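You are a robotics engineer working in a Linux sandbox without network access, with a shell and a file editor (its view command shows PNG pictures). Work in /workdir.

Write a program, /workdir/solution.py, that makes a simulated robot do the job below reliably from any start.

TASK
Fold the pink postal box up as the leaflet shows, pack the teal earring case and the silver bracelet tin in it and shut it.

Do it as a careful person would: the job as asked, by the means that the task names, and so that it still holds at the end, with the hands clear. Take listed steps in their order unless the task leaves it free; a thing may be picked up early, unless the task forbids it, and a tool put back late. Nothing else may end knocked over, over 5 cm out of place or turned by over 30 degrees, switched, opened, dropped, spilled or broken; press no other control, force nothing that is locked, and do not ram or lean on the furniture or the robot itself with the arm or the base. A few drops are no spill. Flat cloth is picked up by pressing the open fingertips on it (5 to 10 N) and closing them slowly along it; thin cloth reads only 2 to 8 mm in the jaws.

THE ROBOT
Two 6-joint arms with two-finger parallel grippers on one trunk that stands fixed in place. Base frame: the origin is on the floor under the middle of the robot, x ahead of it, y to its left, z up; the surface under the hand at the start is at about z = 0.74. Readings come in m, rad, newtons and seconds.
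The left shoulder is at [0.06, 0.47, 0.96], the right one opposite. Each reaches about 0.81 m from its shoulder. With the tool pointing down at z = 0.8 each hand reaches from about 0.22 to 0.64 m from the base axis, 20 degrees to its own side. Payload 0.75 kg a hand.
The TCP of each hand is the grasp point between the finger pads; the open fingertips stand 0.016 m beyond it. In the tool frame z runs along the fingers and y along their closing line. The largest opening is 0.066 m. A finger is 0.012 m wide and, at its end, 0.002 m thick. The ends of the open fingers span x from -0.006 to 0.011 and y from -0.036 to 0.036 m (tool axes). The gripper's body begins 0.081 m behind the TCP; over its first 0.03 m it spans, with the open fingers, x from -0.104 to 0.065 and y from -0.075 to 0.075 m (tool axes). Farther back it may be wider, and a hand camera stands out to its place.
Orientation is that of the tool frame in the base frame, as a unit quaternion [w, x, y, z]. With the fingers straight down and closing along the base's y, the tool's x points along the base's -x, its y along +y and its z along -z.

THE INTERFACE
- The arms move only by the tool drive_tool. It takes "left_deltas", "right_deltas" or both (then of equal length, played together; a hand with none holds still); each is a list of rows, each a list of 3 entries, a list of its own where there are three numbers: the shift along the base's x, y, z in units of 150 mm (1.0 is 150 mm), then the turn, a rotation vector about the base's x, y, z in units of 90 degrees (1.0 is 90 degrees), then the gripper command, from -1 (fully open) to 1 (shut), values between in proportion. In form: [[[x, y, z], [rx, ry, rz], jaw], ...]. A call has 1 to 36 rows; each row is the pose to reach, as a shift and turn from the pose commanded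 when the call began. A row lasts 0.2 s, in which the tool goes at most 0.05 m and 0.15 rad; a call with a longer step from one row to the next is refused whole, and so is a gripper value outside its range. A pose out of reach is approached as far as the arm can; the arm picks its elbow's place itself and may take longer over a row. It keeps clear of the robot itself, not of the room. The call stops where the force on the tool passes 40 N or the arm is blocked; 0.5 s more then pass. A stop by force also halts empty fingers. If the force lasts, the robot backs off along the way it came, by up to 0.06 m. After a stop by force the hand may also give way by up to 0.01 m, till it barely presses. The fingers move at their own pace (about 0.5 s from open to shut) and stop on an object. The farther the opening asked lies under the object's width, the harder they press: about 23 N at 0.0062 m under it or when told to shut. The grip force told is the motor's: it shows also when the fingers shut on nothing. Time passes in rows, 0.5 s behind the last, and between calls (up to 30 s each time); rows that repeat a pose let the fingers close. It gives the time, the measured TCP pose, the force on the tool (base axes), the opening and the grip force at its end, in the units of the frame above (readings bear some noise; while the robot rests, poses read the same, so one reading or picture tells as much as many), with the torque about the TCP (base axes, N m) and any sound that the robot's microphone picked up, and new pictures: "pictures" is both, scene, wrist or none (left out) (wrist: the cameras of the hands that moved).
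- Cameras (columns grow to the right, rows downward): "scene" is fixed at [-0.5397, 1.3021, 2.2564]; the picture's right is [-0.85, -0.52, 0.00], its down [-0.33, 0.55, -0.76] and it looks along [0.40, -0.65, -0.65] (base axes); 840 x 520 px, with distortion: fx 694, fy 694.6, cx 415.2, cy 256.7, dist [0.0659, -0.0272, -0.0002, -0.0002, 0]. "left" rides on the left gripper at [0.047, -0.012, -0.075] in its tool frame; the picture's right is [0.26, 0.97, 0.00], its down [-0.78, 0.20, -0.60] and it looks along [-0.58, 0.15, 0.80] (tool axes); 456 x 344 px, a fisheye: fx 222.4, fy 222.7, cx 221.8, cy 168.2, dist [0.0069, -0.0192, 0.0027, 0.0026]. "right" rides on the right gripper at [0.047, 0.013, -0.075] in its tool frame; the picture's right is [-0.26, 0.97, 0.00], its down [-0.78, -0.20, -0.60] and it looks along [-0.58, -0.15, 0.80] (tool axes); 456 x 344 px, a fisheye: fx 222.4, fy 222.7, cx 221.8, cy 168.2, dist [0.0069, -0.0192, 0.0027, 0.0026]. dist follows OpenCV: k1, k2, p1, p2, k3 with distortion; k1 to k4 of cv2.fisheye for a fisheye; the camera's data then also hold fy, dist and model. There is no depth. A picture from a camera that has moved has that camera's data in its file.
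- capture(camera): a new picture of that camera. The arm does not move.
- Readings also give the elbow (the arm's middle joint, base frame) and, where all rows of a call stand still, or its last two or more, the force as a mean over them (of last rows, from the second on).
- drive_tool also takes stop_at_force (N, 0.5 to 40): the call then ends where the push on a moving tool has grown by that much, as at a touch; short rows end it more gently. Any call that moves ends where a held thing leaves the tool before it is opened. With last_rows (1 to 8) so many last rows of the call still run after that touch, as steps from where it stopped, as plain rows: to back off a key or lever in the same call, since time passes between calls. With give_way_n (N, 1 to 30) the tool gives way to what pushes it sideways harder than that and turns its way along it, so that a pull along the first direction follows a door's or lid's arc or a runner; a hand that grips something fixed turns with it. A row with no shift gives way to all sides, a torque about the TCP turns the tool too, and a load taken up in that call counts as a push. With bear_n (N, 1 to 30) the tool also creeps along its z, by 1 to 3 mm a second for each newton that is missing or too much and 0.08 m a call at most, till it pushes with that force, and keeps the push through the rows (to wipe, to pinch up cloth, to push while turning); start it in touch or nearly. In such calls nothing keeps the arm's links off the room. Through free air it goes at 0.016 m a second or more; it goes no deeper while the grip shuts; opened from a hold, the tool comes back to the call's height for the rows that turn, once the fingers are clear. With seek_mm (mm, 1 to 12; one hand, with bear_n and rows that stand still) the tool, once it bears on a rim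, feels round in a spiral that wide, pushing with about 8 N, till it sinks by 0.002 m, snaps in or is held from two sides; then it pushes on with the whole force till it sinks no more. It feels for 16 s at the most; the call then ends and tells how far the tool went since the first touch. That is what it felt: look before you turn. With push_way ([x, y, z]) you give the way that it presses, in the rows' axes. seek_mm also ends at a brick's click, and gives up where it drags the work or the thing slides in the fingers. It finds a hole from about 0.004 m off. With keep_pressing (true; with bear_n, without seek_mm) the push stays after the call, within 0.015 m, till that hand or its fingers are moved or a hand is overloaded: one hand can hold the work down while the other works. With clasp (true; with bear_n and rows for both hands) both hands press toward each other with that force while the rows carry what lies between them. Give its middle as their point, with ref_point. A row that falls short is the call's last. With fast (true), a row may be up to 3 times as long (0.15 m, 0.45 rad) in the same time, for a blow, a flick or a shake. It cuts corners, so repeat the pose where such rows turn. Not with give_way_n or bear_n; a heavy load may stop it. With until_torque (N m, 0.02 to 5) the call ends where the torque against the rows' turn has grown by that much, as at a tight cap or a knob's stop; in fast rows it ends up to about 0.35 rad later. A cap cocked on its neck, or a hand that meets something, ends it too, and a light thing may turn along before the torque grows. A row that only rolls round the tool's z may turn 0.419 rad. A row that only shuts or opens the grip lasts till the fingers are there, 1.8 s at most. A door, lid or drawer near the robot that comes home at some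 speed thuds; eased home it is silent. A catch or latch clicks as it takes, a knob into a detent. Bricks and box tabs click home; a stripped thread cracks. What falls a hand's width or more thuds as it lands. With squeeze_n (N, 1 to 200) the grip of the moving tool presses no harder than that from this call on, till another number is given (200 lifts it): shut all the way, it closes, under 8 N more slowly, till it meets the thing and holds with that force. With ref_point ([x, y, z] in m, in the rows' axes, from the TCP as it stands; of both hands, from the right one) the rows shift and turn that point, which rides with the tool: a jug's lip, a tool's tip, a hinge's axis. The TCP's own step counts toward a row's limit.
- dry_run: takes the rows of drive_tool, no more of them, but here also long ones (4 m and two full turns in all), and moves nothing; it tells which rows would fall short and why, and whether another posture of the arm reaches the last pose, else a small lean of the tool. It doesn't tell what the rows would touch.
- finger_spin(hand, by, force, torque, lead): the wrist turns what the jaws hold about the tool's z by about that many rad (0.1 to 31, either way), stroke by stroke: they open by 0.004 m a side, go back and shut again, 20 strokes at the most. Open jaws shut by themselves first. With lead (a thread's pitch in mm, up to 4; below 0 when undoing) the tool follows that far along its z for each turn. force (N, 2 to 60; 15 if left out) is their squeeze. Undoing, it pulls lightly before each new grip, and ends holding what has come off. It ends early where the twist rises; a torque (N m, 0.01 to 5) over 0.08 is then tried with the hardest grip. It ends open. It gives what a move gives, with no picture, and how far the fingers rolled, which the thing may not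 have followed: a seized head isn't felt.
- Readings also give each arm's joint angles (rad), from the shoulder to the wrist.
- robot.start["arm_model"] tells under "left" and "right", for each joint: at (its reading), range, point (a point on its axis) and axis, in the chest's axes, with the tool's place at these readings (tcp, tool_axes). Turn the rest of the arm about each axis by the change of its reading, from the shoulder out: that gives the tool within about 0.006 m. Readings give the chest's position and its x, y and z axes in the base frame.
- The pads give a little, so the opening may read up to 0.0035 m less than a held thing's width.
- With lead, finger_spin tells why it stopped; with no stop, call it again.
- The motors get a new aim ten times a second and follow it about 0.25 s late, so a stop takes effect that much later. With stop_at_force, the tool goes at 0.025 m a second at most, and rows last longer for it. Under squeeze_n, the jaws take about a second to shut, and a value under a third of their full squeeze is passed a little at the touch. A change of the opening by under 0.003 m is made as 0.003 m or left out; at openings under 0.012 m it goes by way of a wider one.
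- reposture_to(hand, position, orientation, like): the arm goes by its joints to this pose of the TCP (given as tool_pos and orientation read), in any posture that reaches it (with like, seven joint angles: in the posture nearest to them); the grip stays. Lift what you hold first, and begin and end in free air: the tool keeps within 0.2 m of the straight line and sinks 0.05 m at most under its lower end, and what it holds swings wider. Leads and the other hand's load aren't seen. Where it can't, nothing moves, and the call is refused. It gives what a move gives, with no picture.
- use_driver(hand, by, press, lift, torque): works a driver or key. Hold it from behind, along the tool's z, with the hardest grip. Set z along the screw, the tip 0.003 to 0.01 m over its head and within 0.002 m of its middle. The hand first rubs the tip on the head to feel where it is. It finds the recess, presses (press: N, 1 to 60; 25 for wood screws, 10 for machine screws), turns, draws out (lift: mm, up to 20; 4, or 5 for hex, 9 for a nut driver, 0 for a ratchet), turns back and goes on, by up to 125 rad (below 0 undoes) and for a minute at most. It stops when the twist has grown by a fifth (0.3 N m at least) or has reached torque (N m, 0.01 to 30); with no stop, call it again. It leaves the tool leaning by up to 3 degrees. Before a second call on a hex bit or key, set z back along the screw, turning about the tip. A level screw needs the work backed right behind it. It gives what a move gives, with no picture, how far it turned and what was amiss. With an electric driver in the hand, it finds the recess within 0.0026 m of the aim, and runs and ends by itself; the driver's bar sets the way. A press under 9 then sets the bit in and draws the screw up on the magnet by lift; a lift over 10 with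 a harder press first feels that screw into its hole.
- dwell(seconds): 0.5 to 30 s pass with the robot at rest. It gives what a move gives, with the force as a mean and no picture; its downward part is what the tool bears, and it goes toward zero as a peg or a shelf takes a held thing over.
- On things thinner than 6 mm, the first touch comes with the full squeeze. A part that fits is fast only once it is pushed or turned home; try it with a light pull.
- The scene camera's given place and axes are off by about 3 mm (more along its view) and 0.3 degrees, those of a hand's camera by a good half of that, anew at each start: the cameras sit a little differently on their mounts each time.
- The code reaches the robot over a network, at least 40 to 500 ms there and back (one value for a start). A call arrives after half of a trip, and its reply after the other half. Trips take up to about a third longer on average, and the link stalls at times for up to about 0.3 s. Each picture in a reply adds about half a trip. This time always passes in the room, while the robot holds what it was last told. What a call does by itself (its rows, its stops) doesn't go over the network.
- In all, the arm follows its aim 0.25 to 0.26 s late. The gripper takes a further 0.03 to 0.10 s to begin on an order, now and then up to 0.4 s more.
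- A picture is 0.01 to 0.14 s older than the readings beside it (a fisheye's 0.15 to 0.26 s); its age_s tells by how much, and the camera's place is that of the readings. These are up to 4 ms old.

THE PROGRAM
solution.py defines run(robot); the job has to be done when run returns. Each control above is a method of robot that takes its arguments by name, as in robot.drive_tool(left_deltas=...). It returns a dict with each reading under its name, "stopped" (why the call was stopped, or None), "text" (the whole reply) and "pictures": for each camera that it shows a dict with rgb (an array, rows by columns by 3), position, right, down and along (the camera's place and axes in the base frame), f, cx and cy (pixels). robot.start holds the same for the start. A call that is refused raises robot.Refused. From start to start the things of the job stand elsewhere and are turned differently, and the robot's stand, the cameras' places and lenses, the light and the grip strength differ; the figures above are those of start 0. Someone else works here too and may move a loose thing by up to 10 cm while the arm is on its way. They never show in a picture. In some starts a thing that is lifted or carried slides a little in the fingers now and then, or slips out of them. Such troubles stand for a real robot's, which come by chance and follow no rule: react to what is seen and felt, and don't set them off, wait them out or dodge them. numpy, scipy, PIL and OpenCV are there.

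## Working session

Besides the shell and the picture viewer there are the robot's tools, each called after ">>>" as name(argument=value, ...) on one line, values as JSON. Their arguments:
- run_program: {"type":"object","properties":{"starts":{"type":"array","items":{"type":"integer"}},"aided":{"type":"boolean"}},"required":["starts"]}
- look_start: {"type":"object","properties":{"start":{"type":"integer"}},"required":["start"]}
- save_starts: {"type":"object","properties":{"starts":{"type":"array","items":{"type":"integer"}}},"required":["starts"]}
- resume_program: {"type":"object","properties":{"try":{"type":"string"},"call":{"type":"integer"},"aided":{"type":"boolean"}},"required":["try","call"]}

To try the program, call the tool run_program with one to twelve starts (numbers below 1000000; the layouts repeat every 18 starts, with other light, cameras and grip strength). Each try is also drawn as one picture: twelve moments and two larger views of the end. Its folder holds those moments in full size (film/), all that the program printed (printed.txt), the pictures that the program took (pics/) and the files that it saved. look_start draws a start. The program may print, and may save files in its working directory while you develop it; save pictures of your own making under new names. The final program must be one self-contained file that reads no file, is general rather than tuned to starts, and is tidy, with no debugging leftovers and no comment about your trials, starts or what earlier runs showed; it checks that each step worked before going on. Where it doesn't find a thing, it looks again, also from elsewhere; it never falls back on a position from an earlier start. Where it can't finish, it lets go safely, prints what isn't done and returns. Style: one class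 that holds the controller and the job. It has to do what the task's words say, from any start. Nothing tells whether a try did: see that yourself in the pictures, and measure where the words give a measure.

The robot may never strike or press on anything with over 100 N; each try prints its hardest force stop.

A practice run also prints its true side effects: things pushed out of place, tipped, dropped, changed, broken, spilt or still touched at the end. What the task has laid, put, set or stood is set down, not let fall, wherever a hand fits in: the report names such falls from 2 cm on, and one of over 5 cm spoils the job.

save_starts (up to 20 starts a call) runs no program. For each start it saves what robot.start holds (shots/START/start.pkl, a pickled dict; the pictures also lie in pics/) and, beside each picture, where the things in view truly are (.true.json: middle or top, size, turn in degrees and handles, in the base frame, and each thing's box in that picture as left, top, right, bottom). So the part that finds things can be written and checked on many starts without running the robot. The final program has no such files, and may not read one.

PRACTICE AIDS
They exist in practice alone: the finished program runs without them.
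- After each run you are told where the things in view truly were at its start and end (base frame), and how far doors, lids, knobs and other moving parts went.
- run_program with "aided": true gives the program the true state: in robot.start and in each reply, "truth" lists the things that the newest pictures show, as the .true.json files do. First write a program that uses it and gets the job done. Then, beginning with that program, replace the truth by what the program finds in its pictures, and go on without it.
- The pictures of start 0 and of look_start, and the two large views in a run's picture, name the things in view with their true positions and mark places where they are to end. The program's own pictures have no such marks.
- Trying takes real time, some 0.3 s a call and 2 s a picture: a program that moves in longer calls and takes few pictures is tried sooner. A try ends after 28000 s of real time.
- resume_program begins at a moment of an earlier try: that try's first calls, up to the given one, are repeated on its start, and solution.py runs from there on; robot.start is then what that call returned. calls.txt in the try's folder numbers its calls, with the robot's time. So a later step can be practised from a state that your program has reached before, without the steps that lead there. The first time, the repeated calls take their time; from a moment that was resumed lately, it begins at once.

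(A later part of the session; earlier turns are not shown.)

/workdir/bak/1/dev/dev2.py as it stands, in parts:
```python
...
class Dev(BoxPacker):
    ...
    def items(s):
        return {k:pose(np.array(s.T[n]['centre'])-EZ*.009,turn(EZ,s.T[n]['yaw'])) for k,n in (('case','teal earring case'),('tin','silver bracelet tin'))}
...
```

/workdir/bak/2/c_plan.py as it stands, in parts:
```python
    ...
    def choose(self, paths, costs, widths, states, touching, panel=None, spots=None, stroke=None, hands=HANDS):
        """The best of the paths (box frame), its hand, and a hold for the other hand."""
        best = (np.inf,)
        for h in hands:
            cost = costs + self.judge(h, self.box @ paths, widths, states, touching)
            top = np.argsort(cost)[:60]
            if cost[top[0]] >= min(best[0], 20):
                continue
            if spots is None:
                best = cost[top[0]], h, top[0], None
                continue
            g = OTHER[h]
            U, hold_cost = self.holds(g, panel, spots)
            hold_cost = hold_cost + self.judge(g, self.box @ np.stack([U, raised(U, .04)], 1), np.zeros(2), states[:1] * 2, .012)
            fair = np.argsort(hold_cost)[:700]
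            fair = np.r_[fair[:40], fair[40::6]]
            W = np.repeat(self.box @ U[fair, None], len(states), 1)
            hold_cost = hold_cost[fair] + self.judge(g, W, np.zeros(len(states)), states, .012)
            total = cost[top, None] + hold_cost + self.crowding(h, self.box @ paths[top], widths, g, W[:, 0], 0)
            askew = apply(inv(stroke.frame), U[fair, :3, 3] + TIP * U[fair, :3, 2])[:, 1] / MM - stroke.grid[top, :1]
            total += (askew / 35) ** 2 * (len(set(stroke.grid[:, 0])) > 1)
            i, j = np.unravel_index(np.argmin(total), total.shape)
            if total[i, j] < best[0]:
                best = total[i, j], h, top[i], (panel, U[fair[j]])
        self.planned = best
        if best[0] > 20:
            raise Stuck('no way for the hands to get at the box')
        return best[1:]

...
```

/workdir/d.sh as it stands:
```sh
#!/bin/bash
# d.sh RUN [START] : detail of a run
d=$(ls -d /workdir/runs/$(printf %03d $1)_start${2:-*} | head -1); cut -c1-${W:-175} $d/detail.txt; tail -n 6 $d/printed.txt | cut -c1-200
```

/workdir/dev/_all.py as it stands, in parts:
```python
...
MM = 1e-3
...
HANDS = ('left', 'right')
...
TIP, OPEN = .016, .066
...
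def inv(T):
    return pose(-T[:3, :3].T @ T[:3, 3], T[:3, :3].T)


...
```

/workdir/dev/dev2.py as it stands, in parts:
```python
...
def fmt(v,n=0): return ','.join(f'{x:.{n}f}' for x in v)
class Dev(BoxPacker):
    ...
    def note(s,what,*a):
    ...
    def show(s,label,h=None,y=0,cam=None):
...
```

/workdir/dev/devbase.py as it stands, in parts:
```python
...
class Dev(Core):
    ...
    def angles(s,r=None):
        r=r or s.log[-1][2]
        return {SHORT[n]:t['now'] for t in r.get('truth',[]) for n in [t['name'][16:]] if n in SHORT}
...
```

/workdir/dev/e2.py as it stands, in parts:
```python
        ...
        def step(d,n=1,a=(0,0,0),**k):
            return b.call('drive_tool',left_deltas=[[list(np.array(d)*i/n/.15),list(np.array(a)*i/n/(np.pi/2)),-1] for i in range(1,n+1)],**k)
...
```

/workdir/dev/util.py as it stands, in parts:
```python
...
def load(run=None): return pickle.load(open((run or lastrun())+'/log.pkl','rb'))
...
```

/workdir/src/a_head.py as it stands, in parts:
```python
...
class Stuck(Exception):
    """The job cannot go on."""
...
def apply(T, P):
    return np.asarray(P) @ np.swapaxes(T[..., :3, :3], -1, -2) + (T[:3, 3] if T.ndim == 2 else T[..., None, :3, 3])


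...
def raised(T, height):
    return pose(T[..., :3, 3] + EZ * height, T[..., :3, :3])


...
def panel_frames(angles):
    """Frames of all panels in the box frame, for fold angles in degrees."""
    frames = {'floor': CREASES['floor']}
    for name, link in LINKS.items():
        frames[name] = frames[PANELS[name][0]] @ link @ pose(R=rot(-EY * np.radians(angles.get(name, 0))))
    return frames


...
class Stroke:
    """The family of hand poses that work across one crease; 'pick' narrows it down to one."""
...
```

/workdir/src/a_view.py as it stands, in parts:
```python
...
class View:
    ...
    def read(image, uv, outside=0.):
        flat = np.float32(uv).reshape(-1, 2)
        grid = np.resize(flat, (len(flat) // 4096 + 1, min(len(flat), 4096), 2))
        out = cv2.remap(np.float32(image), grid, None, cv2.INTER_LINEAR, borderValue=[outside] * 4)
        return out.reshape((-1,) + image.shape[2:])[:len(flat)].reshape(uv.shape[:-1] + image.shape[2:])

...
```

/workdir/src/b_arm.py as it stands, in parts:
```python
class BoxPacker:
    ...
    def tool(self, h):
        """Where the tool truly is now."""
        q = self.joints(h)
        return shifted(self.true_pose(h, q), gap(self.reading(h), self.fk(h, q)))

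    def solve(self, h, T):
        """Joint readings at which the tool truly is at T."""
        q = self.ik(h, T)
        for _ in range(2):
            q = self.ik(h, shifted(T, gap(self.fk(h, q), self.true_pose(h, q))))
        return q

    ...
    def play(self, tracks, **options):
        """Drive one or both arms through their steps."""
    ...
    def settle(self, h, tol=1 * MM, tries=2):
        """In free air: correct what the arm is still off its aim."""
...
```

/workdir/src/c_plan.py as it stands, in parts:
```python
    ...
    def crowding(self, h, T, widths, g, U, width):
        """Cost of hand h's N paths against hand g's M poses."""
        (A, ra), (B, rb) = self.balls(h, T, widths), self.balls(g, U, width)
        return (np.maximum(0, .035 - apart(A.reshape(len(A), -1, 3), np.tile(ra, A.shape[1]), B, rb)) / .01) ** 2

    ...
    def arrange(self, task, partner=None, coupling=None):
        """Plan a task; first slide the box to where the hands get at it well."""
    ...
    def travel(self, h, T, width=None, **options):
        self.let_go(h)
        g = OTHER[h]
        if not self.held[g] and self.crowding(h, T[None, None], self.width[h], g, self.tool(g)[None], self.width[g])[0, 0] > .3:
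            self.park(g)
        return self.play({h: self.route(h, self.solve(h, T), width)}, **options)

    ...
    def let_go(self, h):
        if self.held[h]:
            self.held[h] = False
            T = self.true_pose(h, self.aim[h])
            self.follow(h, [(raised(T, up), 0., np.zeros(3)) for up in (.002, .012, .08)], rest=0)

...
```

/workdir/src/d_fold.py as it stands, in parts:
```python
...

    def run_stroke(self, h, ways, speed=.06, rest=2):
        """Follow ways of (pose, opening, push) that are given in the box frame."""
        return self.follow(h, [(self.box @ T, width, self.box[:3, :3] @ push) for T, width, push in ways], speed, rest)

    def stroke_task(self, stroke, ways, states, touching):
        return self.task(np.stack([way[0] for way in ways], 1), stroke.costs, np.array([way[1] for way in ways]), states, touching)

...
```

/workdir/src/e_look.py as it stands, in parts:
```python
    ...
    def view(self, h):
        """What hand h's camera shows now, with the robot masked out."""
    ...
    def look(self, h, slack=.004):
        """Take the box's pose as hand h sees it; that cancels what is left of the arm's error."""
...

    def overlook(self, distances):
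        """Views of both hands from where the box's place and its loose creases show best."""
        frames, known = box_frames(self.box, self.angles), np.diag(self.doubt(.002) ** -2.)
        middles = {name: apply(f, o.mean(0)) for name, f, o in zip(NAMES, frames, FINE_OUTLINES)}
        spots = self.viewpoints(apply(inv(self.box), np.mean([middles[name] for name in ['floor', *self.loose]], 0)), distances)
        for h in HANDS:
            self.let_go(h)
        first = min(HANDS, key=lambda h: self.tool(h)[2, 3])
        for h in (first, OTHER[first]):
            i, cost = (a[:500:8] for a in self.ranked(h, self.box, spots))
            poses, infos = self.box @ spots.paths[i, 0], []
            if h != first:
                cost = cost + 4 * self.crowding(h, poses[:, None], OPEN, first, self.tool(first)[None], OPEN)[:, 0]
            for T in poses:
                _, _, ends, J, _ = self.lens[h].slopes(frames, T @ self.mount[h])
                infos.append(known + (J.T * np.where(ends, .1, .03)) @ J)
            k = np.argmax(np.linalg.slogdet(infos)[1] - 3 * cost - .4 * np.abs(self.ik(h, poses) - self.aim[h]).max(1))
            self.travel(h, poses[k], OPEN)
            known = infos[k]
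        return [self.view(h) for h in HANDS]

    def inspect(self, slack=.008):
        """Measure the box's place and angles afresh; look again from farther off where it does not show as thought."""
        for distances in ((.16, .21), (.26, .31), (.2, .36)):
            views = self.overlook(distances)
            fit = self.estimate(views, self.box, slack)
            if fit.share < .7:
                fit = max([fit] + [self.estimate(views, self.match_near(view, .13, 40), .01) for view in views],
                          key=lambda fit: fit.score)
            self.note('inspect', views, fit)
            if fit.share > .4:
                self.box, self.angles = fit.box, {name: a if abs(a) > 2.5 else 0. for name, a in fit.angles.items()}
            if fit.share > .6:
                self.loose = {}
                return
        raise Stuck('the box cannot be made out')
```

```bash
cd /workdir/dev; python viz.py 58 x 562 566 570 577 579 581 0,0,80,1.6; ls ../runs/058_start3/pics | tail -8; python - <<'E'
import cv2,glob,numpy as np
a=cv2.imread('/workdir/pics/viz.png'); fs=sorted(glob.glob('/workdir/runs/058_start3/pics/*left.png'))[-3:]
b=np.hstack([cv2.resize(cv2.imread(f),(420,317)) for f in fs]); cv2.imwrite('/workdir/pics/viz.png',np.vstack([a,b]))
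E
```

```text
641_right.json
641_right.png
644_left.json
644_left.png
645_left.json
645_left.png
647_left.json
647_left.png
```

View /workdir/pics/viz.png

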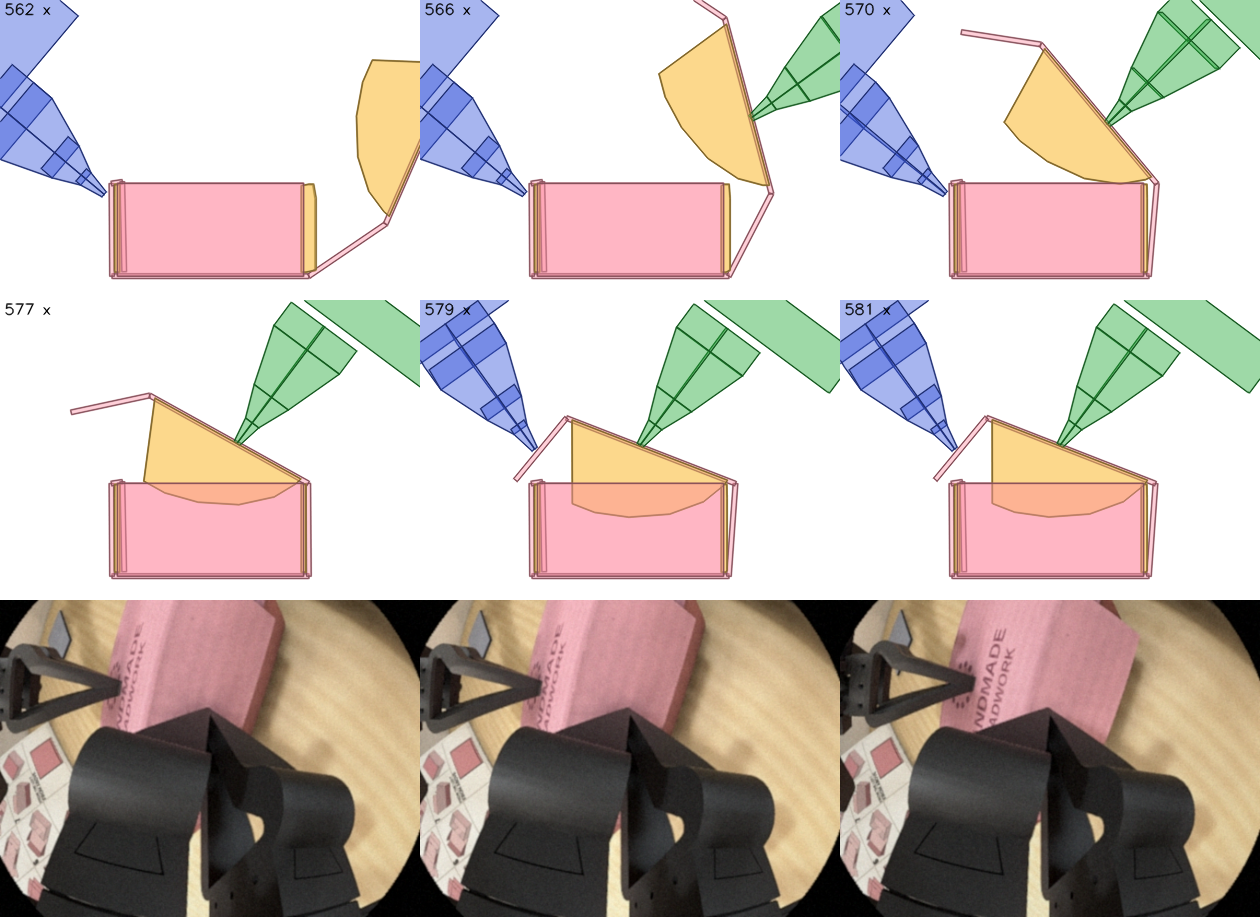

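```bash
cd /workdir/dev; cat > tr.py <<'E'
from dev2 import *
import util
log,_=util.load(glob.glob(f'/workdir/runs/{int(sys.argv[1]):03d}_start{sys.argv[5] if len(sys.argv)>5 else "*"}')[0]); a,b=int(sys.argv[2]),int(sys.argv[3]); names=sys.argv[4].split(',')
for name,_,r,d in log[1:]:
    if a<=d['n']<=b and name!='capture':
        txt=f"{d['n']} t{r.get('t',0):.0f} "+' '.join(f"{k}={d['tang'].get(k,0):.0f}" for k in names)
        for h in HANDS:
            T=inv(d['box'])@d['tool'][h]; txt+=f" | {h[0]} {fmt(apply(T,[(4.5-5.5*np.tanh(8*T[2,0]))*MM,0,TIP])*1e3,1)} F {fmt(d['box'][:3,:3].T@r[h+'_contact_force'])}"
        print(txt)
E
python tr.py 58 573 583 back,lid,flap; python tr.py 58 556 572 back,lid
```

```text
573 t1452 back=90 lid=61 flap=41 | l -2.9,-65.7,52.0 F -0,-2,-0 | r 2.4,16.1,83.1 F 9,10,5
575 t1456 back=90 lid=61 flap=41 | l -3.0,-137.4,133.3 F -0,-1,-1 | r 2.8,12.9,83.4 F 6,6,3
578 t1460 back=88 lid=65 flap=93 | l -2.4,-51.4,85.8 F 0,-3,-2 | r -0.1,17.5,84.2 F 4,5,3
579 t1462 back=86 lid=73 flap=72 | l -2.7,-48.9,81.0 F -1,-1,-0 | r 1.1,17.0,83.4 F 5,5,3
582 t1464 back=88 lid=84 flap=47 | l -2.1,-57.0,80.9 F -1,-0,-0 | r 3.8,13.7,68.1 F -3,-3,2
556 t1438 back=24 lid=19 | l -0.1,-65.6,51.4 F 1,-1,-0 | r 0.7,218.8,62.0 F -3,0,-1
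557 t1439 back=24 lid=19 | l -0.1,-65.5,51.5 F 1,1,0 | r 0.6,217.2,61.4 F 3,1,3
559 t1441 back=24 lid=19 | l -0.3,-65.4,51.6 F 0,-1,-1 | r 2.7,197.6,60.4 F 5,2,3
561 t1443 back=34 lid=32 | l -0.5,-65.3,51.8 F 1,0,-1 | r 0.6,142.2,107.4 F -1,1,-5
563 t1444 back=46 lid=41 | l -0.6,-65.0,52.0 F -0,-2,1 | r 2.1,104.9,98.6 F 7,4,2
565 t1446 back=63 lid=42 | l -0.8,-65.1,52.0 F 1,-0,0 | r 0.3,76.6,99.1 F 7,5,2
567 t1448 back=79 lid=43 | l -0.8,-65.1,52.1 F 0,0,0 | r 2.9,48.3,97.4 F 7,7,2
569 t1449 back=85 lid=45 | l -0.9,-65.1,52.1 F 0,-1,-0 | r 9.3,36.2,95.5 F 1,2,-4
571 t1450 back=90 lid=47 | l -1.0,-65.0,52.1 F -0,-1,0 | r 6.4,24.9,92.3 F 7,7,3
```

```bash
cd /workdir; cat > src/e_shut.py <<'E'

    # ---------------------------------------------------------------- shutting

    def shut(self):
        """One hand pushes the lid over and backs the box; the other guides the flap in and presses the lid home."""
        pusher, tucker = Stroke(CREASES['back'], (-15, 0, 15), (0,)), Stroke(CREASES['front'], (-15, 0, 15), (0,))

        def on_lid(back, lid, s, ramp, width, push=(0, 0)):
            a, b = np.radians(back), np.radians(back + lid)
            return pusher.at(58 * np.cos(a) + s * np.cos(b) + 1.5 * np.sin(b), 58 * np.sin(a) + s * np.sin(b) - 1.5 * np.cos(b),
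                             ramp, width, push, -1)

        def cup(lid, push=(-3, -2)):
            """One finger on the lid and the other behind the upright back wall."""
            span = (45 * np.sin(np.radians(lid)) + 1.5, 45 * np.cos(np.radians(lid)) + 10)
            return on_lid(90, lid, 45, np.degrees(np.arctan2(*span[::-1])), np.hypot(*span), push)

        def guide(out, up=69, ramp=3, push=(0, 0)):
            return tucker.at(out + 2, up, ramp, push=push, finger=-1)

        back, lid, flap = (self.angles[name] for name in ('back', 'lid', 'flap'))
        over = [(back - 12, lid, 110, 55, 20), (back - 8, lid, 92, 55, 20)] + [
            (max(b, back), min(max(l, lid), 55), *rest) for b, l, *rest in (
                (45, 0, 80, 55, 20), (60, 2, 55, 55, 30, (-1, 0)), (75, 4, 46, 58, 45, (-2, 0)), (88, 20, 45, 60, 52, (-4, -1)))]
        bent = [{'back': 90, 'lid': 56, 'flap': a} for a in (flap, 80, 104)]
        push = self.stroke_task(pusher, [on_lid(*p) for p in over] + [cup(56)],
                                [{}] * 2 + [{'back': p[0], 'lid': p[1]} for p in over[2:]] + bent[:1], .1)
        tuck = self.stroke_task(tucker, [guide(2, 51, 22), guide(35, ramp=-8), guide(-12)], bent, .1)
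        plan = self.arrange(push, tuck, (np.float32(pusher.grid[push.picks, :1] - tucker.grid[tuck.picks, 0]) / 20) ** 2)
        h, g = plan.hand, OTHER[plan.hand]
        pusher.pick, tucker.pick = push.picks[plan.path], tuck.picks[plan.other]
        self.note('shut', h, pusher.grid[pusher.pick], tucker.grid[tucker.pick])

        self.travel(g, self.box @ guide(45, 110, 22)[0], OPEN, pictures='wrist')
        self.look(g)
        self.run_stroke(g, [guide(20, 51, 22), guide(2, 51, 22)])
        self.settle(g, 2 * MM)
        self.held[g] = True
        self.travel(h, self.box @ on_lid(*over[0])[0], .02)
        self.held[g] = False
        self.loose.update(back=(80, 95), lid=(45, 75), flap=(40, 105))
        for way in [on_lid(*p) for p in over] + [cup(42, (-4, -3)), cup(56)]:
            self.run_stroke(h, [way], .08, 1)
            self.show('push', h)
        self.angles.update(back=90., lid=56.)
        self.show('stop', g)
        self.run_stroke(g, [guide(45, 55, 22), guide(60, 100, 10)], pictures='wrist')
        self.look(g)
        for depth in (11, 14, 17):
            self.run_stroke(g, [guide(42, 75, -8)])
            for way in (guide(20, 70, -6, (-1, 0)), guide(5, 69, -2, (-2, 0)), guide(-depth, push=(-3, 0))):
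                self.run_stroke(g, [way], .04, 3)
                self.show('guide', g)
            self.run_stroke(h, [cup(64, (-3, -3)), cup(72, (-3, -5))], .02, 4)
            self.show('in', h, cam=g)
            self.run_stroke(g, [guide(30, 75), guide(60, 100, 10)], pictures='wrist')
            self.look(g)
            if self.angles['flap'] < 85:
                self.run_stroke(h, [cup(54)], .04)
            elif self.angles['back'] + self.angles['lid'] > 157:
                break
        else:
            raise Stuck('the flap does not go in')
        self.loose.update(lid=(55, 95), flap=(60, 100))
        self.run_stroke(g, [tucker.at(-22, 125, 20, 0), tucker.at(-22, 95, 20, 0)])
        self.run_stroke(g, [tucker.at(-22, 62, 20, 0, (0, -3)), tucker.at(-22, 53, 20, 0, (0, -6))], .03, 12)
        self.show('down', g)
        self.run_stroke(h, [on_lid(70, 60, 55, 40, 60), on_lid(50, 60, 100, 40, 60)], .08, 0)
        self.run_stroke(g, [tucker.at(-22, 70, 20, 0), tucker.at(-10, 130, 20, 0)], .05, 0)
        self.angles.update(lid=92., flap=86.)
E
python - <<'E'
def sub(f,a,b):
    s=open('/workdir/'+f).read(); assert a in s,(f,a); open('/workdir/'+f,'w').write(s.replace(a,b,1))
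sub('src/d_fold.py',"speed=.06, rest=2):","speed=.06, rest=2, **options):")
sub('src/d_fold.py',"for T, width, push in ways], speed, rest)","for T, width, push in ways], speed, rest, **options)")
E
```

```text
(no output)
```

>>> resume_program(try="057_start3", call=551, aided=true)

```text
start 3: the program ran to its end; ended at 1467 s after 32 calls; force stops 0; side effects: post box lid is still touched; post box flap is still touched; picture: runs/059_start3/film.png
truly, at the start (base frame, m): pink postal box middle [0.387, 0.05, 0.741], turned 160.0 degrees; teal earring case middle [0.391, -0.354, 0.757], turned 170.0 degrees; pink postal box inside top [0.387, 0.048, 0.743], turned 160.0 degrees; silver bracelet tin middle [0.366, -0.441, 0.757], turned 164.0 degrees; pink postal box back wall middle [0.356, -0.035, 0.741], turned to -0.0 degrees (shut 90.0, open 0.0); grey order pad middle [0.378, -0.398, 0.744], turned 164.0 degrees; pink postal box right side middle [0.279, 0.09, 0.741], turned to -0.0 degrees (shut 90.0, open 0.0); pink postal box right back ear middle [0.248, 0.008, 0.741], turned to 0.0 degrees (shut 90.0, open 0.0); pink postal box front wall middle [0.419, 0.135, 0.741], turned to -0.0 degrees (shut 90.0, open 0.0); pink postal box left side middle [0.496, 0.01, 0.741], turned to -0.0 degrees (shut 90.0, open 0.0); pink postal box lid flap middle [0.298, -0.191, 0.741], turned to -0.0 degrees (shut 90.0, open 0.0); pink postal box lid middle [0.326, -0.115, 0.741], turned to -0.0 degrees (shut 90.0, open 0.0); pink postal box right front ear middle [0.309, 0.172, 0.741], turned to -0.0 degrees (shut 90.0, open 0.0); pink postal box left back ear middle [0.465, -0.072, 0.741], turned to 0.0 degrees (shut 90.0, open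 0.0); pink postal box wall top middle [0.43, 0.165, 0.741], turned to -0.0 degrees (shut 90.0, open 0.0); pink postal box left lid wing middle [0.421, -0.154, 0.741], turned to 0.0 degrees (shut 90.0, open 0.0)
truly, at the end (base frame, m): pink postal box middle [0.308, 0.14, 0.741], turned -171.0 degrees; teal earring case middle [0.27, 0.133, 0.752], turned 99.0 degrees; pink postal box inside top [0.308, 0.138, 0.743], turned -171.0 degrees; silver bracelet tin middle [0.341, 0.141, 0.752], turned -7.0 degrees; pink postal box lid middle [0.322, 0.043, 0.846], turned to 29.3 degrees (shut 90.0, open 0.0); pink postal box wall top middle [0.299, 0.198, 0.8], turned to 82.0 degrees (shut 90.0, open 0.0); pink postal box back wall middle [0.319, 0.063, 0.766], turned to 56.4 degrees (shut 90.0, open 0.0); pink postal box front wall middle [0.299, 0.201, 0.771], turned to 89.6 degrees (shut 90.0, open 0.0); pink postal box inner wall middle [0.3, 0.194, 0.772], turned to 97.2 degrees (shut 90.0, open 0.0); pink postal box right back ear middle [0.26, 0.072, 0.771], turned to 86.8 degrees (shut 90.0, open 0.0); pink postal box left lid wing middle [0.398, 0.075, 0.851], turned to 95.9 degrees (shut 90.0, open 0.0); pink postal box right lid wing middle [0.24, 0.051, 0.851], turned to 95.0 degrees (shut 90.0, open 0.0); pink postal box lid flap middle [0.32, 0.059, 0.917], turned to 58.1 degrees (shut 90.0, open 0.0); pink postal box right side middle [0.222, 0.127, 0.771], turned to 88.8 degrees (shut 90.0, open 0.0); pink postal box left side middle [0.394, 0.153, 0.771], turned to 89.1 degrees (shut 90.0, open 0.0); leaflet middle [0.683, -0.132, 0.873], turned -91.0 degrees
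truly, parts that move: pink postal box back wall turns from 90 (shut) to 0 (open) degrees: -0 at the start, -0 to 90.4 on the way, 56.4 at the end; pink postal box right side turns from 90 (shut) to 0 (open) degrees: -0 at the start, -0 to 88.8 on the way, 88.8 at the end; pink postal box right back ear turns from 90 (shut) to 0 (open) degrees: 0 at the start, 0 to 90 on the way, 86.8 at the end; pink postal box front wall turns from 90 (shut) to 0 (open) degrees: -0 at the start, -0 to 89.6 on the way, 89.6 at the end; pink postal box left side turns from 90 (shut) to 0 (open) degrees: -0 at the start, -0 to 89.4 on the way, 89.1 at the end; pink postal box lid flap turns from 90 (shut) to 0 (open) degrees: -0 at the start, -0 to 101.3 on the way, 58.1 at the end; pink postal box lid turns from 90 (shut) to 0 (open) degrees: -0 at the start, -0 to 53.8 on the way, 29.3 at the end; pink postal box right front ear turns from 90 (shut) to 0 (open) degrees: -0 at the start, -0 to 89.8 on the way, 89.7 at the end
STUCK the box is not where it was
```

```bash
cd /workdir; ./d.sh 59
```

```text
plan right 0.2 at 0.31,0.05,196
shut #551 right [ 0.  0.  0. -1.] [  0.   0. -15.   1.]
  look #552 l sh 0.83 n 121 err 6,-2,0,0.1 
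    push  #557 box 6,-6,0,-0.3 eB-=84 | r 10.0,217.2,53.7 F 6,1,3 w20
    push  #559 box 6,-6,0,-0.3  | r 9.6,197.6,53.0 F 5,1,3 w20
    push  #561 box 6,-1,0,-0.4 t1 back=34 eB+=84 lid=32 | r 8.7,147.5,100.1 F -1,0,-5 w20
    push  #563 box 7,-1,0,-0.7 back=46 eB+=86 lid=41 eB-=86 | r 9.9,113.5,86.2 F 6,4,3 w30
    push  #565 box 7,-1,0,-0.7 back=64 eB+=87 lid=42 eB-=88 | r 10.5,87.4,79.2 F 4,3,4 w45
    push  #567 box 6,-1,0,-0.3 back=77 eB+=89 lid=45 eB-=89 | r 9.0,63.4,74.1 F 6,5,4 w52
    push  #569 box 10,1,0,1.4 back=81 flap=40 lid=54 | r 9.1,54.1,68.8 F 7,10,7 w55
    push  #571 box 14,4,0,2.8 back=84 flap=42 lid=50 | r 8.7,55.1,74.3 F 8,12,7 w52
    stop  #572 box 14,4,0,2.9  | l 9.1,-97.7,40.3 F -3,-7,2 w66
  look #573 l sh 0.95 n 48 err 8,-1,0,0.9 back=84(86) lid=77(47)! flap=88(44)!
    guide #576 box 11,0,0,1.5 back=86 flap=64 lid=41 | l 9.8,-121.5,72.9 F -0,-6,-2 w65
    guide #578 box 12,1,0,1.3 back=90 eB+=90 flap=80 lid=29 eB-=90 | l 8.7,-105.1,69.7 F -2,-5,-1 w65
    guide #580 box 12,15,0,-0.7 back=85 flap=96 lid=24 | l 7.3,-72.8,67.7 F 0,-5,-2 w66
    in    #582 box 6,77,0,4.7 back=53 eB+=86 flap=101 lid=36 eB-=87 | r 5.2,122.5,54.0 F -2,-1,-1 w52
  look #583 l sh 0.00 n 13 err 6,79,0,4.5 back=82(56)! lid=74(29)! flap=71(58)!
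STUCK 583 the box is not where it was [('shut', 1437), ('look', 1202)]
STUCK the box is not where it was
```

```bash
cd /workdir/dev; python tr.py 59 564 583 back,lid,flap,wing+,wing-; python viz.py 59 x 565 567 569 571 576 578 580 582 0,0,80,1.5
```

```text
564 t1444 back=64 lid=42 flap=41 wing+=95 wing-=96 | l 0.5,-97.2,40.3 F 0,-2,-0 | r 2.8,88.6,79.0 F 4,3,4
566 t1446 back=77 lid=45 flap=41 wing+=95 wing-=96 | l 0.5,-97.2,40.3 F 1,-2,0 | r 2.5,64.6,74.0 F 6,5,4
568 t1448 back=81 lid=54 flap=40 wing+=95 wing-=96 | l -4.3,-98.9,40.2 F -2,-4,1 | r 0.7,52.9,68.7 F 7,10,7
570 t1449 back=84 lid=50 flap=42 wing+=95 wing-=96 | l -9.8,-101.1,40.2 F -3,-7,2 | r -2.6,51.5,74.2 F 8,12,7
573 t1453 back=86 lid=47 flap=44 wing+=95 wing-=96 | l -0.9,-155.9,96.3 F -0,-1,0 | r 1.4,43.2,74.9 F 5,5,2
574 t1455 back=86 lid=47 flap=44 wing+=95 wing-=96 | l 0.4,-140.7,81.5 F 3,-4,-1 | r 1.6,55.5,75.2 F 4,4,3
575 t1457 back=86 lid=41 flap=64 wing+=95 wing-=96 | l -3.9,-121.7,72.8 F -0,-6,-2 | r -0.6,57.1,77.6 F 5,9,7
577 t1459 back=90 lid=29 flap=80 wing+=95 wing-=96 | l -5.7,-106.5,69.7 F -2,-5,-1 | r -2.2,57.1,81.0 F 7,11,10
579 t1460 back=85 lid=24 flap=96 wing+=95 wing-=96 | l -3.6,-87.4,67.6 F 0,-5,-2 | r -4.2,59.3,78.4 F 4,6,5
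581 t1464 back=53 lid=36 flap=101 wing+=95 wing-=96 | l -0.3,-83.4,68.4 F 0,-1,-1 | r 3.0,45.8,54.0 F -2,-1,-1
583 t1467 back=56 lid=29 flap=58 wing+=95 wing-=96 | l 1.0,-155.3,96.3 F -1,2,-1 | r 3.8,44.1,54.2 F -3,-2,0
```

View /workdir/pics/viz.png

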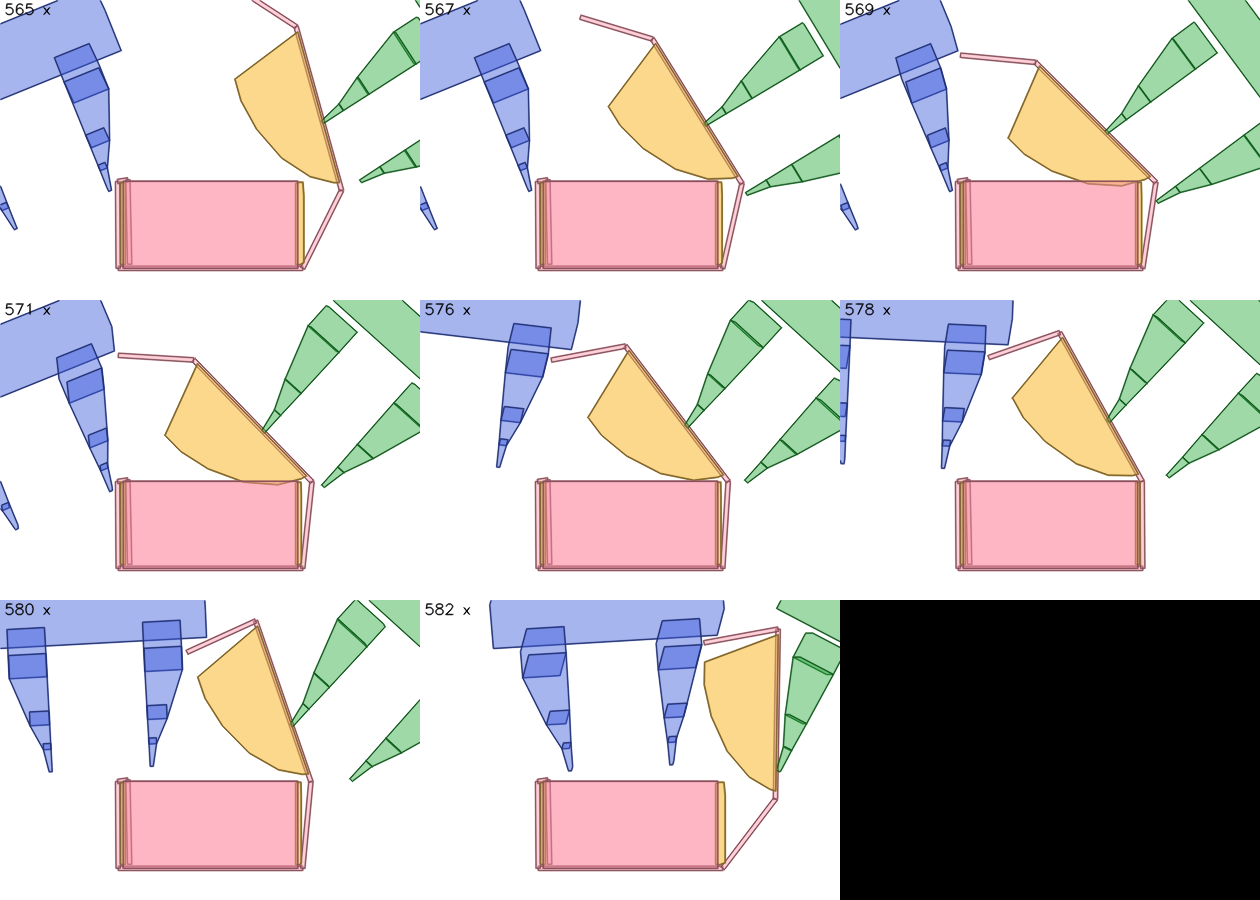

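```bash
cd /workdir; cat > src/e_shut.py <<'E'

    # ---------------------------------------------------------------- shutting

    def touch(self, stroke, name, s, ramp, width=0., force=0., **angles):
        """Way with a fingertip on a panel's outer face, s mm from its crease, when the box has these angles."""
        F = inv(stroke.frame) @ panel_frames({**self.angles, **angles})[name]
        out, _, up = apply(F, np.array([s, 0, -1.5 if width else -3]) * MM) / MM
        return stroke.at(out, up, ramp, width, force * F[:3:2, 2], -1)

    def shut(self):
        """One hand pushes the lid over and backs the box; the other tucks the flap in and presses the lid home."""
        pusher, tucker = Stroke(CREASES['back'], (-15, 0, 15), (0,)), Stroke(CREASES['front'], (-15, 0, 15), (0, -8, 8))
        on_lid, on_flap = partial(self.touch, pusher, 'lid'), partial(self.touch, tucker, 'flap')

        def cup(lid, force=4):
            """One finger on the lid and the other behind the upright back wall."""
            span = (45 * np.cos(np.radians(lid)) + 10, 45 * np.sin(np.radians(lid)) + 1.5)
            return on_lid(45, np.degrees(np.arctan2(*span)), np.hypot(*span), force, back=90, lid=lid)

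        back, lid, flap = (self.angles[name] for name in ('back', 'lid', 'flap'))
        states = [{'back': max(b, back), 'lid': min(max(l, lid), 50)} for b, l in ((45, 0), (60, 2), (75, 4), (88, 20))]

        def over():
            return [on_lid(110, 55, 20, back=back - 12), on_lid(92, 55, 20, back=back - 8)] + [
                on_lid(*way, **state) for way, state in zip(((80, 55, 20), (55, 55, 30, 1), (46, 58, 45, 2), (45, 60, 52, 4)), states)] \
                + [cup(38), cup(50)]

        swept = [{'back': 90, 'lid': a} for a in (38, 50)]
        push = self.stroke_task(pusher, over(), [{}] * 2 + states + swept, .1)
        tuck = self.stroke_task(tucker, [tucker.at(3, 50, 50, 0)] + [on_flap(40, 35, back=90, lid=a, flap=b) for a, b in ((50, flap), (68, 106))],
                                [swept[1], swept[1], {'back': 90, 'lid': 68, 'flap': 106}, swept[0]], .03)
        plan = self.arrange(push, tuck, (np.float32(pusher.grid[push.picks, :1] - tucker.grid[tuck.picks, 0]) / 20) ** 2)
        h, g = plan.hand, OTHER[plan.hand]
        pusher.pick, tucker.pick = push.picks[plan.path], tuck.picks[plan.other]
        self.note('shut', h, pusher.grid[pusher.pick], tucker.grid[tucker.pick])

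        self.travel(g, self.box @ tucker.at(45, 110, 30, 0)[0], OPEN, pictures='wrist')
        self.look(g)
        self.run_stroke(g, [tucker.at(20, 50, 50, 0), tucker.at(3, 50, 50, 0)], .1)
        self.settle(g, 2 * MM)
        self.travel(h, self.box @ over()[0][0], .02)
        self.loose.update(back=(85, 90), lid=(40, 65), flap=(40, 60))
        for way in over():
            self.run_stroke(h, [way], .08, 1)
            self.show('push', h)
        self.angles.update(back=89., lid=50.)
        self.show('stop', g)
        self.run_stroke(g, [tucker.at(60, 60, 45, 0), tucker.at(90, 130, 30, 0)], .1, 0)
        self.inspect(.006, [g])
        for bent in (107, 111, 115):
            if self.angles['lid'] < 61:
                self.travel(g, self.box @ raised(on_flap(44, 35)[0], .04), 0.)
                self.run_stroke(g, [on_flap(44, 35, flap=self.angles['flap'] - 12)])
                self.settle(g)
                for way in [on_flap(r, 35, 0, force, flap=a) for r, force, a in ((44, 1, 62), (42, 2, 85), (38, 3, bent))]:
                    self.run_stroke(g, [way], .04, 1)
                    self.show('bend', g)
            else:
                self.travel(g, self.box @ tucker.at(40, 90, 35, 0)[0], 0.)
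                self.run_stroke(g, [tucker.at(10, 72, 35, 0), on_flap(36, 35, 0, 3, flap=bent)], .04)
            for lid in [a for a in (56, 62, 68, 73) if a > self.angles['lid']]:
                self.run_strokes({h: cup(lid), g: on_flap(min(38, 168 - 2 * lid), 35, 0, 3, lid=lid, flap=bent)})
                self.show('in', g)
            self.loose.update(back=(85, 90), lid=(62, 78), flap=(55, 105))
            self.angles.update(lid=72., flap=100.)
            self.run_stroke(g, [tucker.at(30, 85, 35, 0), tucker.at(70, 130, 30, 0)], .08, 0)
            self.inspect(.006, [g])
            if self.angles['flap'] < 82:
                self.loose.update(lid=(40, 65))
                self.run_stroke(h, [cup(50)], .04)
                self.inspect(.006, [g])
            elif self.angles['back'] + self.angles['lid'] > 157:
                break
        else:
            raise Stuck('the flap does not go in')
        self.loose.update(back=(85, 90), lid=(55, 95), flap=(60, 100))
        self.travel(g, self.box @ tucker.at(-22, 135, 30, 0)[0], 0.)
        self.run_stroke(g, [tucker.at(-22, 95, 30, 0)], rest=0)
        self.run_stroke(g, [tucker.at(-22, 62, 30, 0, (0, -3)), tucker.at(-22, 53, 30, 0, (0, -6))], .03, 12)
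        self.show('down', g)
        self.run_stroke(h, [on_lid(55, 40, 60, back=70, lid=60), on_lid(100, 40, 60, back=55, lid=55)], .08, 0)
        self.run_stroke(g, [tucker.at(-22, 70, 30, 0), tucker.at(-10, 130, 30, 0)], .05, 0)
        self.angles.update(lid=92., flap=86.)
E
python - <<'E'
def sub(f,a,b):
    s=open('/workdir/'+f).read(); assert a in s,(f,a); open('/workdir/'+f,'w').write(s.replace(a,b,1))
sub('src/d_fold.py',"speed=.06, rest=2, **options):","speed=.06, rest=2):")
sub('src/d_fold.py',"for T, width, push in ways], speed, rest, **options)","""for T, width, push in ways], speed, rest)

    def run_strokes(self, ways):
        \"\"\"Both hands go to a way each, in step.\"\"\"
        self.play({h: [(self.solve(h, self.box @ T), width, self.box[:3, :3] @ push)] * 2 for h, (T, width, push) in ways.items()})""")
sub('src/e_look.py',"def overlook(self, distances):","def overlook(self, distances, hands):")
sub('src/e_look.py','"""Views of both hands from','"""Views of the hands from')
sub('src/e_look.py',"""        for h in HANDS:
            self.let_go(h)
        first = min(HANDS, key=lambda h: self.tool(h)[2, 3])
        for h in (first, OTHER[first]):""","""        for h in hands:
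            self.let_go(h)
        order = sorted(hands, key=lambda h: self.tool(h)[2, 3])
        for h in order:""")
sub('src/e_look.py',"""            if h != first:
                cost = cost + 4 * self.crowding(h, poses[:, None], OPEN, first, self.tool(first)[None], OPEN)[:, 0]""","""            if h == order[-1]:
                cost = cost + 4 * self.crowding(h, poses[:, None], OPEN, OTHER[h], self.tool(OTHER[h])[None], OPEN)[:, 0]""")
sub('src/e_look.py',"return [self.view(h) for h in HANDS]\n\n    def inspect(self, slack=.008):","return [self.view(h) for h in hands]\n\n    def inspect(self, slack=.008, hands=HANDS):")
sub('src/e_look.py',"self.overlook(distances)","self.overlook(distances, hands)")
sub('src/c_plan.py',"if not self.held[g] and self.crowding","if not self.push[g].any() and self.crowding")
sub('src/e_shut.py',"""        self.settle(g, 2 * MM)
""","""        self.settle(g, 2 * MM)
        self.run_stroke(g, [tucker.at(3, 50, 50, 0, (-.5, 0))], rest=0)
""")
E
```

```text
(no output)
```

>>> resume_program(try="057_start3", call=551, aided=true)

```text
start 3: the program ran to its end; ended at 1508 s after 57 calls; force stops 0; side effects: none; picture: runs/060_start3/film.png
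truly, at the start (base frame, m): pink postal box middle [0.387, 0.05, 0.741], turned 160.0 degrees; teal earring case middle [0.391, -0.354, 0.757], turned 170.0 degrees; pink postal box inside top [0.387, 0.048, 0.743], turned 160.0 degrees; silver bracelet tin middle [0.366, -0.441, 0.757], turned 164.0 degrees; pink postal box back wall middle [0.356, -0.035, 0.741], turned to -0.0 degrees (shut 90.0, open 0.0); grey order pad middle [0.378, -0.398, 0.744], turned 164.0 degrees; pink postal box right side middle [0.279, 0.09, 0.741], turned to -0.0 degrees (shut 90.0, open 0.0); pink postal box right back ear middle [0.248, 0.008, 0.741], turned to 0.0 degrees (shut 90.0, open 0.0); pink postal box front wall middle [0.419, 0.135, 0.741], turned to -0.0 degrees (shut 90.0, open 0.0); pink postal box left side middle [0.496, 0.01, 0.741], turned to -0.0 degrees (shut 90.0, open 0.0); pink postal box lid flap middle [0.298, -0.191, 0.741], turned to -0.0 degrees (shut 90.0, open 0.0); pink postal box lid middle [0.326, -0.115, 0.741], turned to -0.0 degrees (shut 90.0, open 0.0); pink postal box right front ear middle [0.309, 0.172, 0.741], turned to -0.0 degrees (shut 90.0, open 0.0); pink postal box left back ear middle [0.465, -0.072, 0.741], turned to 0.0 degrees (shut 90.0, open 0.0); pink postal box wall top middle [0.43, 0.165, 0.741], turned to -0.0 degrees (shut 90.0, open 0.0); pink postal box left lid wing middle [0.421, -0.154, 0.741], turned to 0.0 degrees (shut 90.0, open 0.0)
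truly, at the end (base frame, m): pink postal box left side middle [0.407, 0.071, 0.771], turned to 89.9 degrees (shut 90.0, open 0.0); pink postal box right back ear middle [0.279, -0.015, 0.771], turned to 89.5 degrees (shut 90.0, open 0.0); pink postal box wall top middle [0.31, 0.111, 0.8], turned to 82.3 degrees (shut 90.0, open 0.0); pink postal box right lid wing middle [0.245, 0.032, 0.775], turned to 94.3 degrees (shut 90.0, open 0.0); pink postal box lid middle [0.324, 0.047, 0.796], turned to 95.3 degrees (shut 90.0, open 0.0); pink postal box back wall middle [0.335, -0.008, 0.771], turned to 88.0 degrees (shut 90.0, open 0.0); pink postal box right side middle [0.238, 0.036, 0.771], turned to 89.9 degrees (shut 90.0, open 0.0); pink postal box inner wall middle [0.311, 0.107, 0.772], turned to 97.0 degrees (shut 90.0, open 0.0); pink postal box front wall middle [0.31, 0.114, 0.771], turned to 89.6 degrees (shut 90.0, open 0.0); leaflet middle [0.683, -0.132, 0.873], turned -91.0 degrees; grey order pad middle [0.378, -0.398, 0.744], turned 164.0 degrees
truly, parts that move: pink postal box back wall turns from 90 (shut) to 0 (open) degrees: -0 at the start, -0 to 90.4 on the way, 88 at the end; pink postal box right side turns from 90 (shut) to 0 (open) degrees: -0 at the start, -0 to 89.9 on the way, 89.9 at the end; pink postal box right back ear turns from 90 (shut) to 0 (open) degrees: 0 at the start, 0 to 90 on the way, 89.5 at the end; pink postal box front wall turns from 90 (shut) to 0 (open) degrees: -0 at the start, -0 to 89.6 on the way, 89.6 at the end; pink postal box left side turns from 90 (shut) to 0 (open) degrees: -0 at the start, -0 to 89.9 on the way, 89.9 at the end; pink postal box lid flap turns from 90 (shut) to 0 (open) degrees: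 -0 at the start, -0 to 101.3 on the way, 84.4 at the end; pink postal box lid turns from 90 (shut) to 0 (open) degrees: -0 at the start, -0 to 95.4 on the way, 95.3 at the end; pink postal box right front ear turns from 90 (shut) to 0 (open) degrees: -0 at the start, -0 to 89.8 on the way, 89.6 at the end
```

```bash
cd /workdir; ./d.sh 60
```

```text
plan right 0.2 at 0.31,0.05,196
shut #551 right [-15.   0.   0.  -1.] [-15.   0. -15.   1.]
  look #552 l sh 0.86 n 221 err 6,-2,-0,-0.2 
    push  #558 box 6,-4,-0,0.4 eB-=84 | r 22.1,219.7,52.7 F 6,2,3 w20
    push  #560 box 6,-4,-0,0.4  | r 22.4,199.7,51.8 F 6,2,3 w20
    push  #562 box 6,-1,-0,1.0 t1 back=34 eB+=84 lid=32 | r 20.4,146.5,99.1 F 1,2,-5 w20
    push  #564 box 7,-1,-0,1.0 back=47 eB+=86 lid=40 eB-=86 | r 20.8,114.0,86.4 F 5,4,4 w30
    push  #566 box 7,-0,-0,1.5 back=63 eB+=87 lid=42 eB-=88 | r 20.8,88.9,76.6 F 6,5,3 w45
    push  #568 box 6,-0,-0,2.4 back=77 eB+=89 lid=44 eB-=89 | r 21.8,64.7,73.2 F 5,5,4 w52
    push  #570 box 5,-0,-0,2.5 back=83 lid=52 | r 21.8,52.3,67.2 F 5,4,6 w55
    push  #572 box 6,-0,-0,2.5 back=89 eB+=90 eB-=90 | r 22.2,48.7,65.9 F 1,2,-1 w52
    stop  #573 box 6,-0,-0,2.6  | l -3.0,-66.0,52.6 F -1,2,-3 w0
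  inspect #576  sh 0.80 n 144 err 6,-2,0,0.7 top=90(82)! inner=90(98)! back=90(90) lid=49(48) flap=41(41) eF+=94(90) eB+=84(90)! eF-=93(90) eB-=85(90)!
    bend  #582 box 7,0,0,0.8 flap=62 lid=50 | l -7.5,-67.0,119.2 F -1,2,4 w0
    bend  #584 box 7,-0,0,1.0 back=86 flap=80 lid=54 | l -7.7,-58.1,105.3 F 4,-7,4 w0
    bend  #586 box 7,-0,0,1.0 flap=101 | l -8.3,-44.3,97.7 F 4,-9,1 w0
    in    #588 box 8,-0,0,1.3 back=85 flap=99 lid=63 | l -6.4,-47.8,85.1 F 0,-2,4 w0
    in    #590 box 8,-1,0,1.5 flap=98 lid=70 | l -5.9,-50.2,74.8 F -1,-0,4 w0
    in    #592 box 8,-2,0,1.8 back=86 flap=97 lid=76 | l -5.8,-51.1,69.6 F -0,-0,3 w0
    in    #594 box 8,-2,0,1.8 flap=96 lid=80 | l -5.4,-51.3,70.6 F -4,4,-4 w0
  inspect #597  sh 0.82 n 157 err 5,-4,0,0.1 top=90(82)! inner=90(97)! back=95(87)! lid=73(80)! flap=94(96) eF+=94(90) eB+=84(89)! eF-=93(90) eB-=85(89)!
    down  #601 box 5,-4,0,-0.1 back=88 s+=90 flap=84 lid=95 | l -9.4,-46.1,55.2 F 2,-4,9 w0
  inspect #607  sh 0.79 n 369 err 5,-2,0,0.4 top=90(82)! inner=89(97)! back=88(88) lid=95(95) flap=86(84) eF+=94(90) eB+=84(90)! eF-=93(90) eB-=85(90)!
    end   #608 box 5,-2,0,0.4 
{'front': np.float64(89.60972485026157), 'top': 90, 'inner': np.float64(89.48970454976109), 'back': np.float64(87.65287417250144), 'lid': np.float64(94.66265101190024), 'flap'
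```

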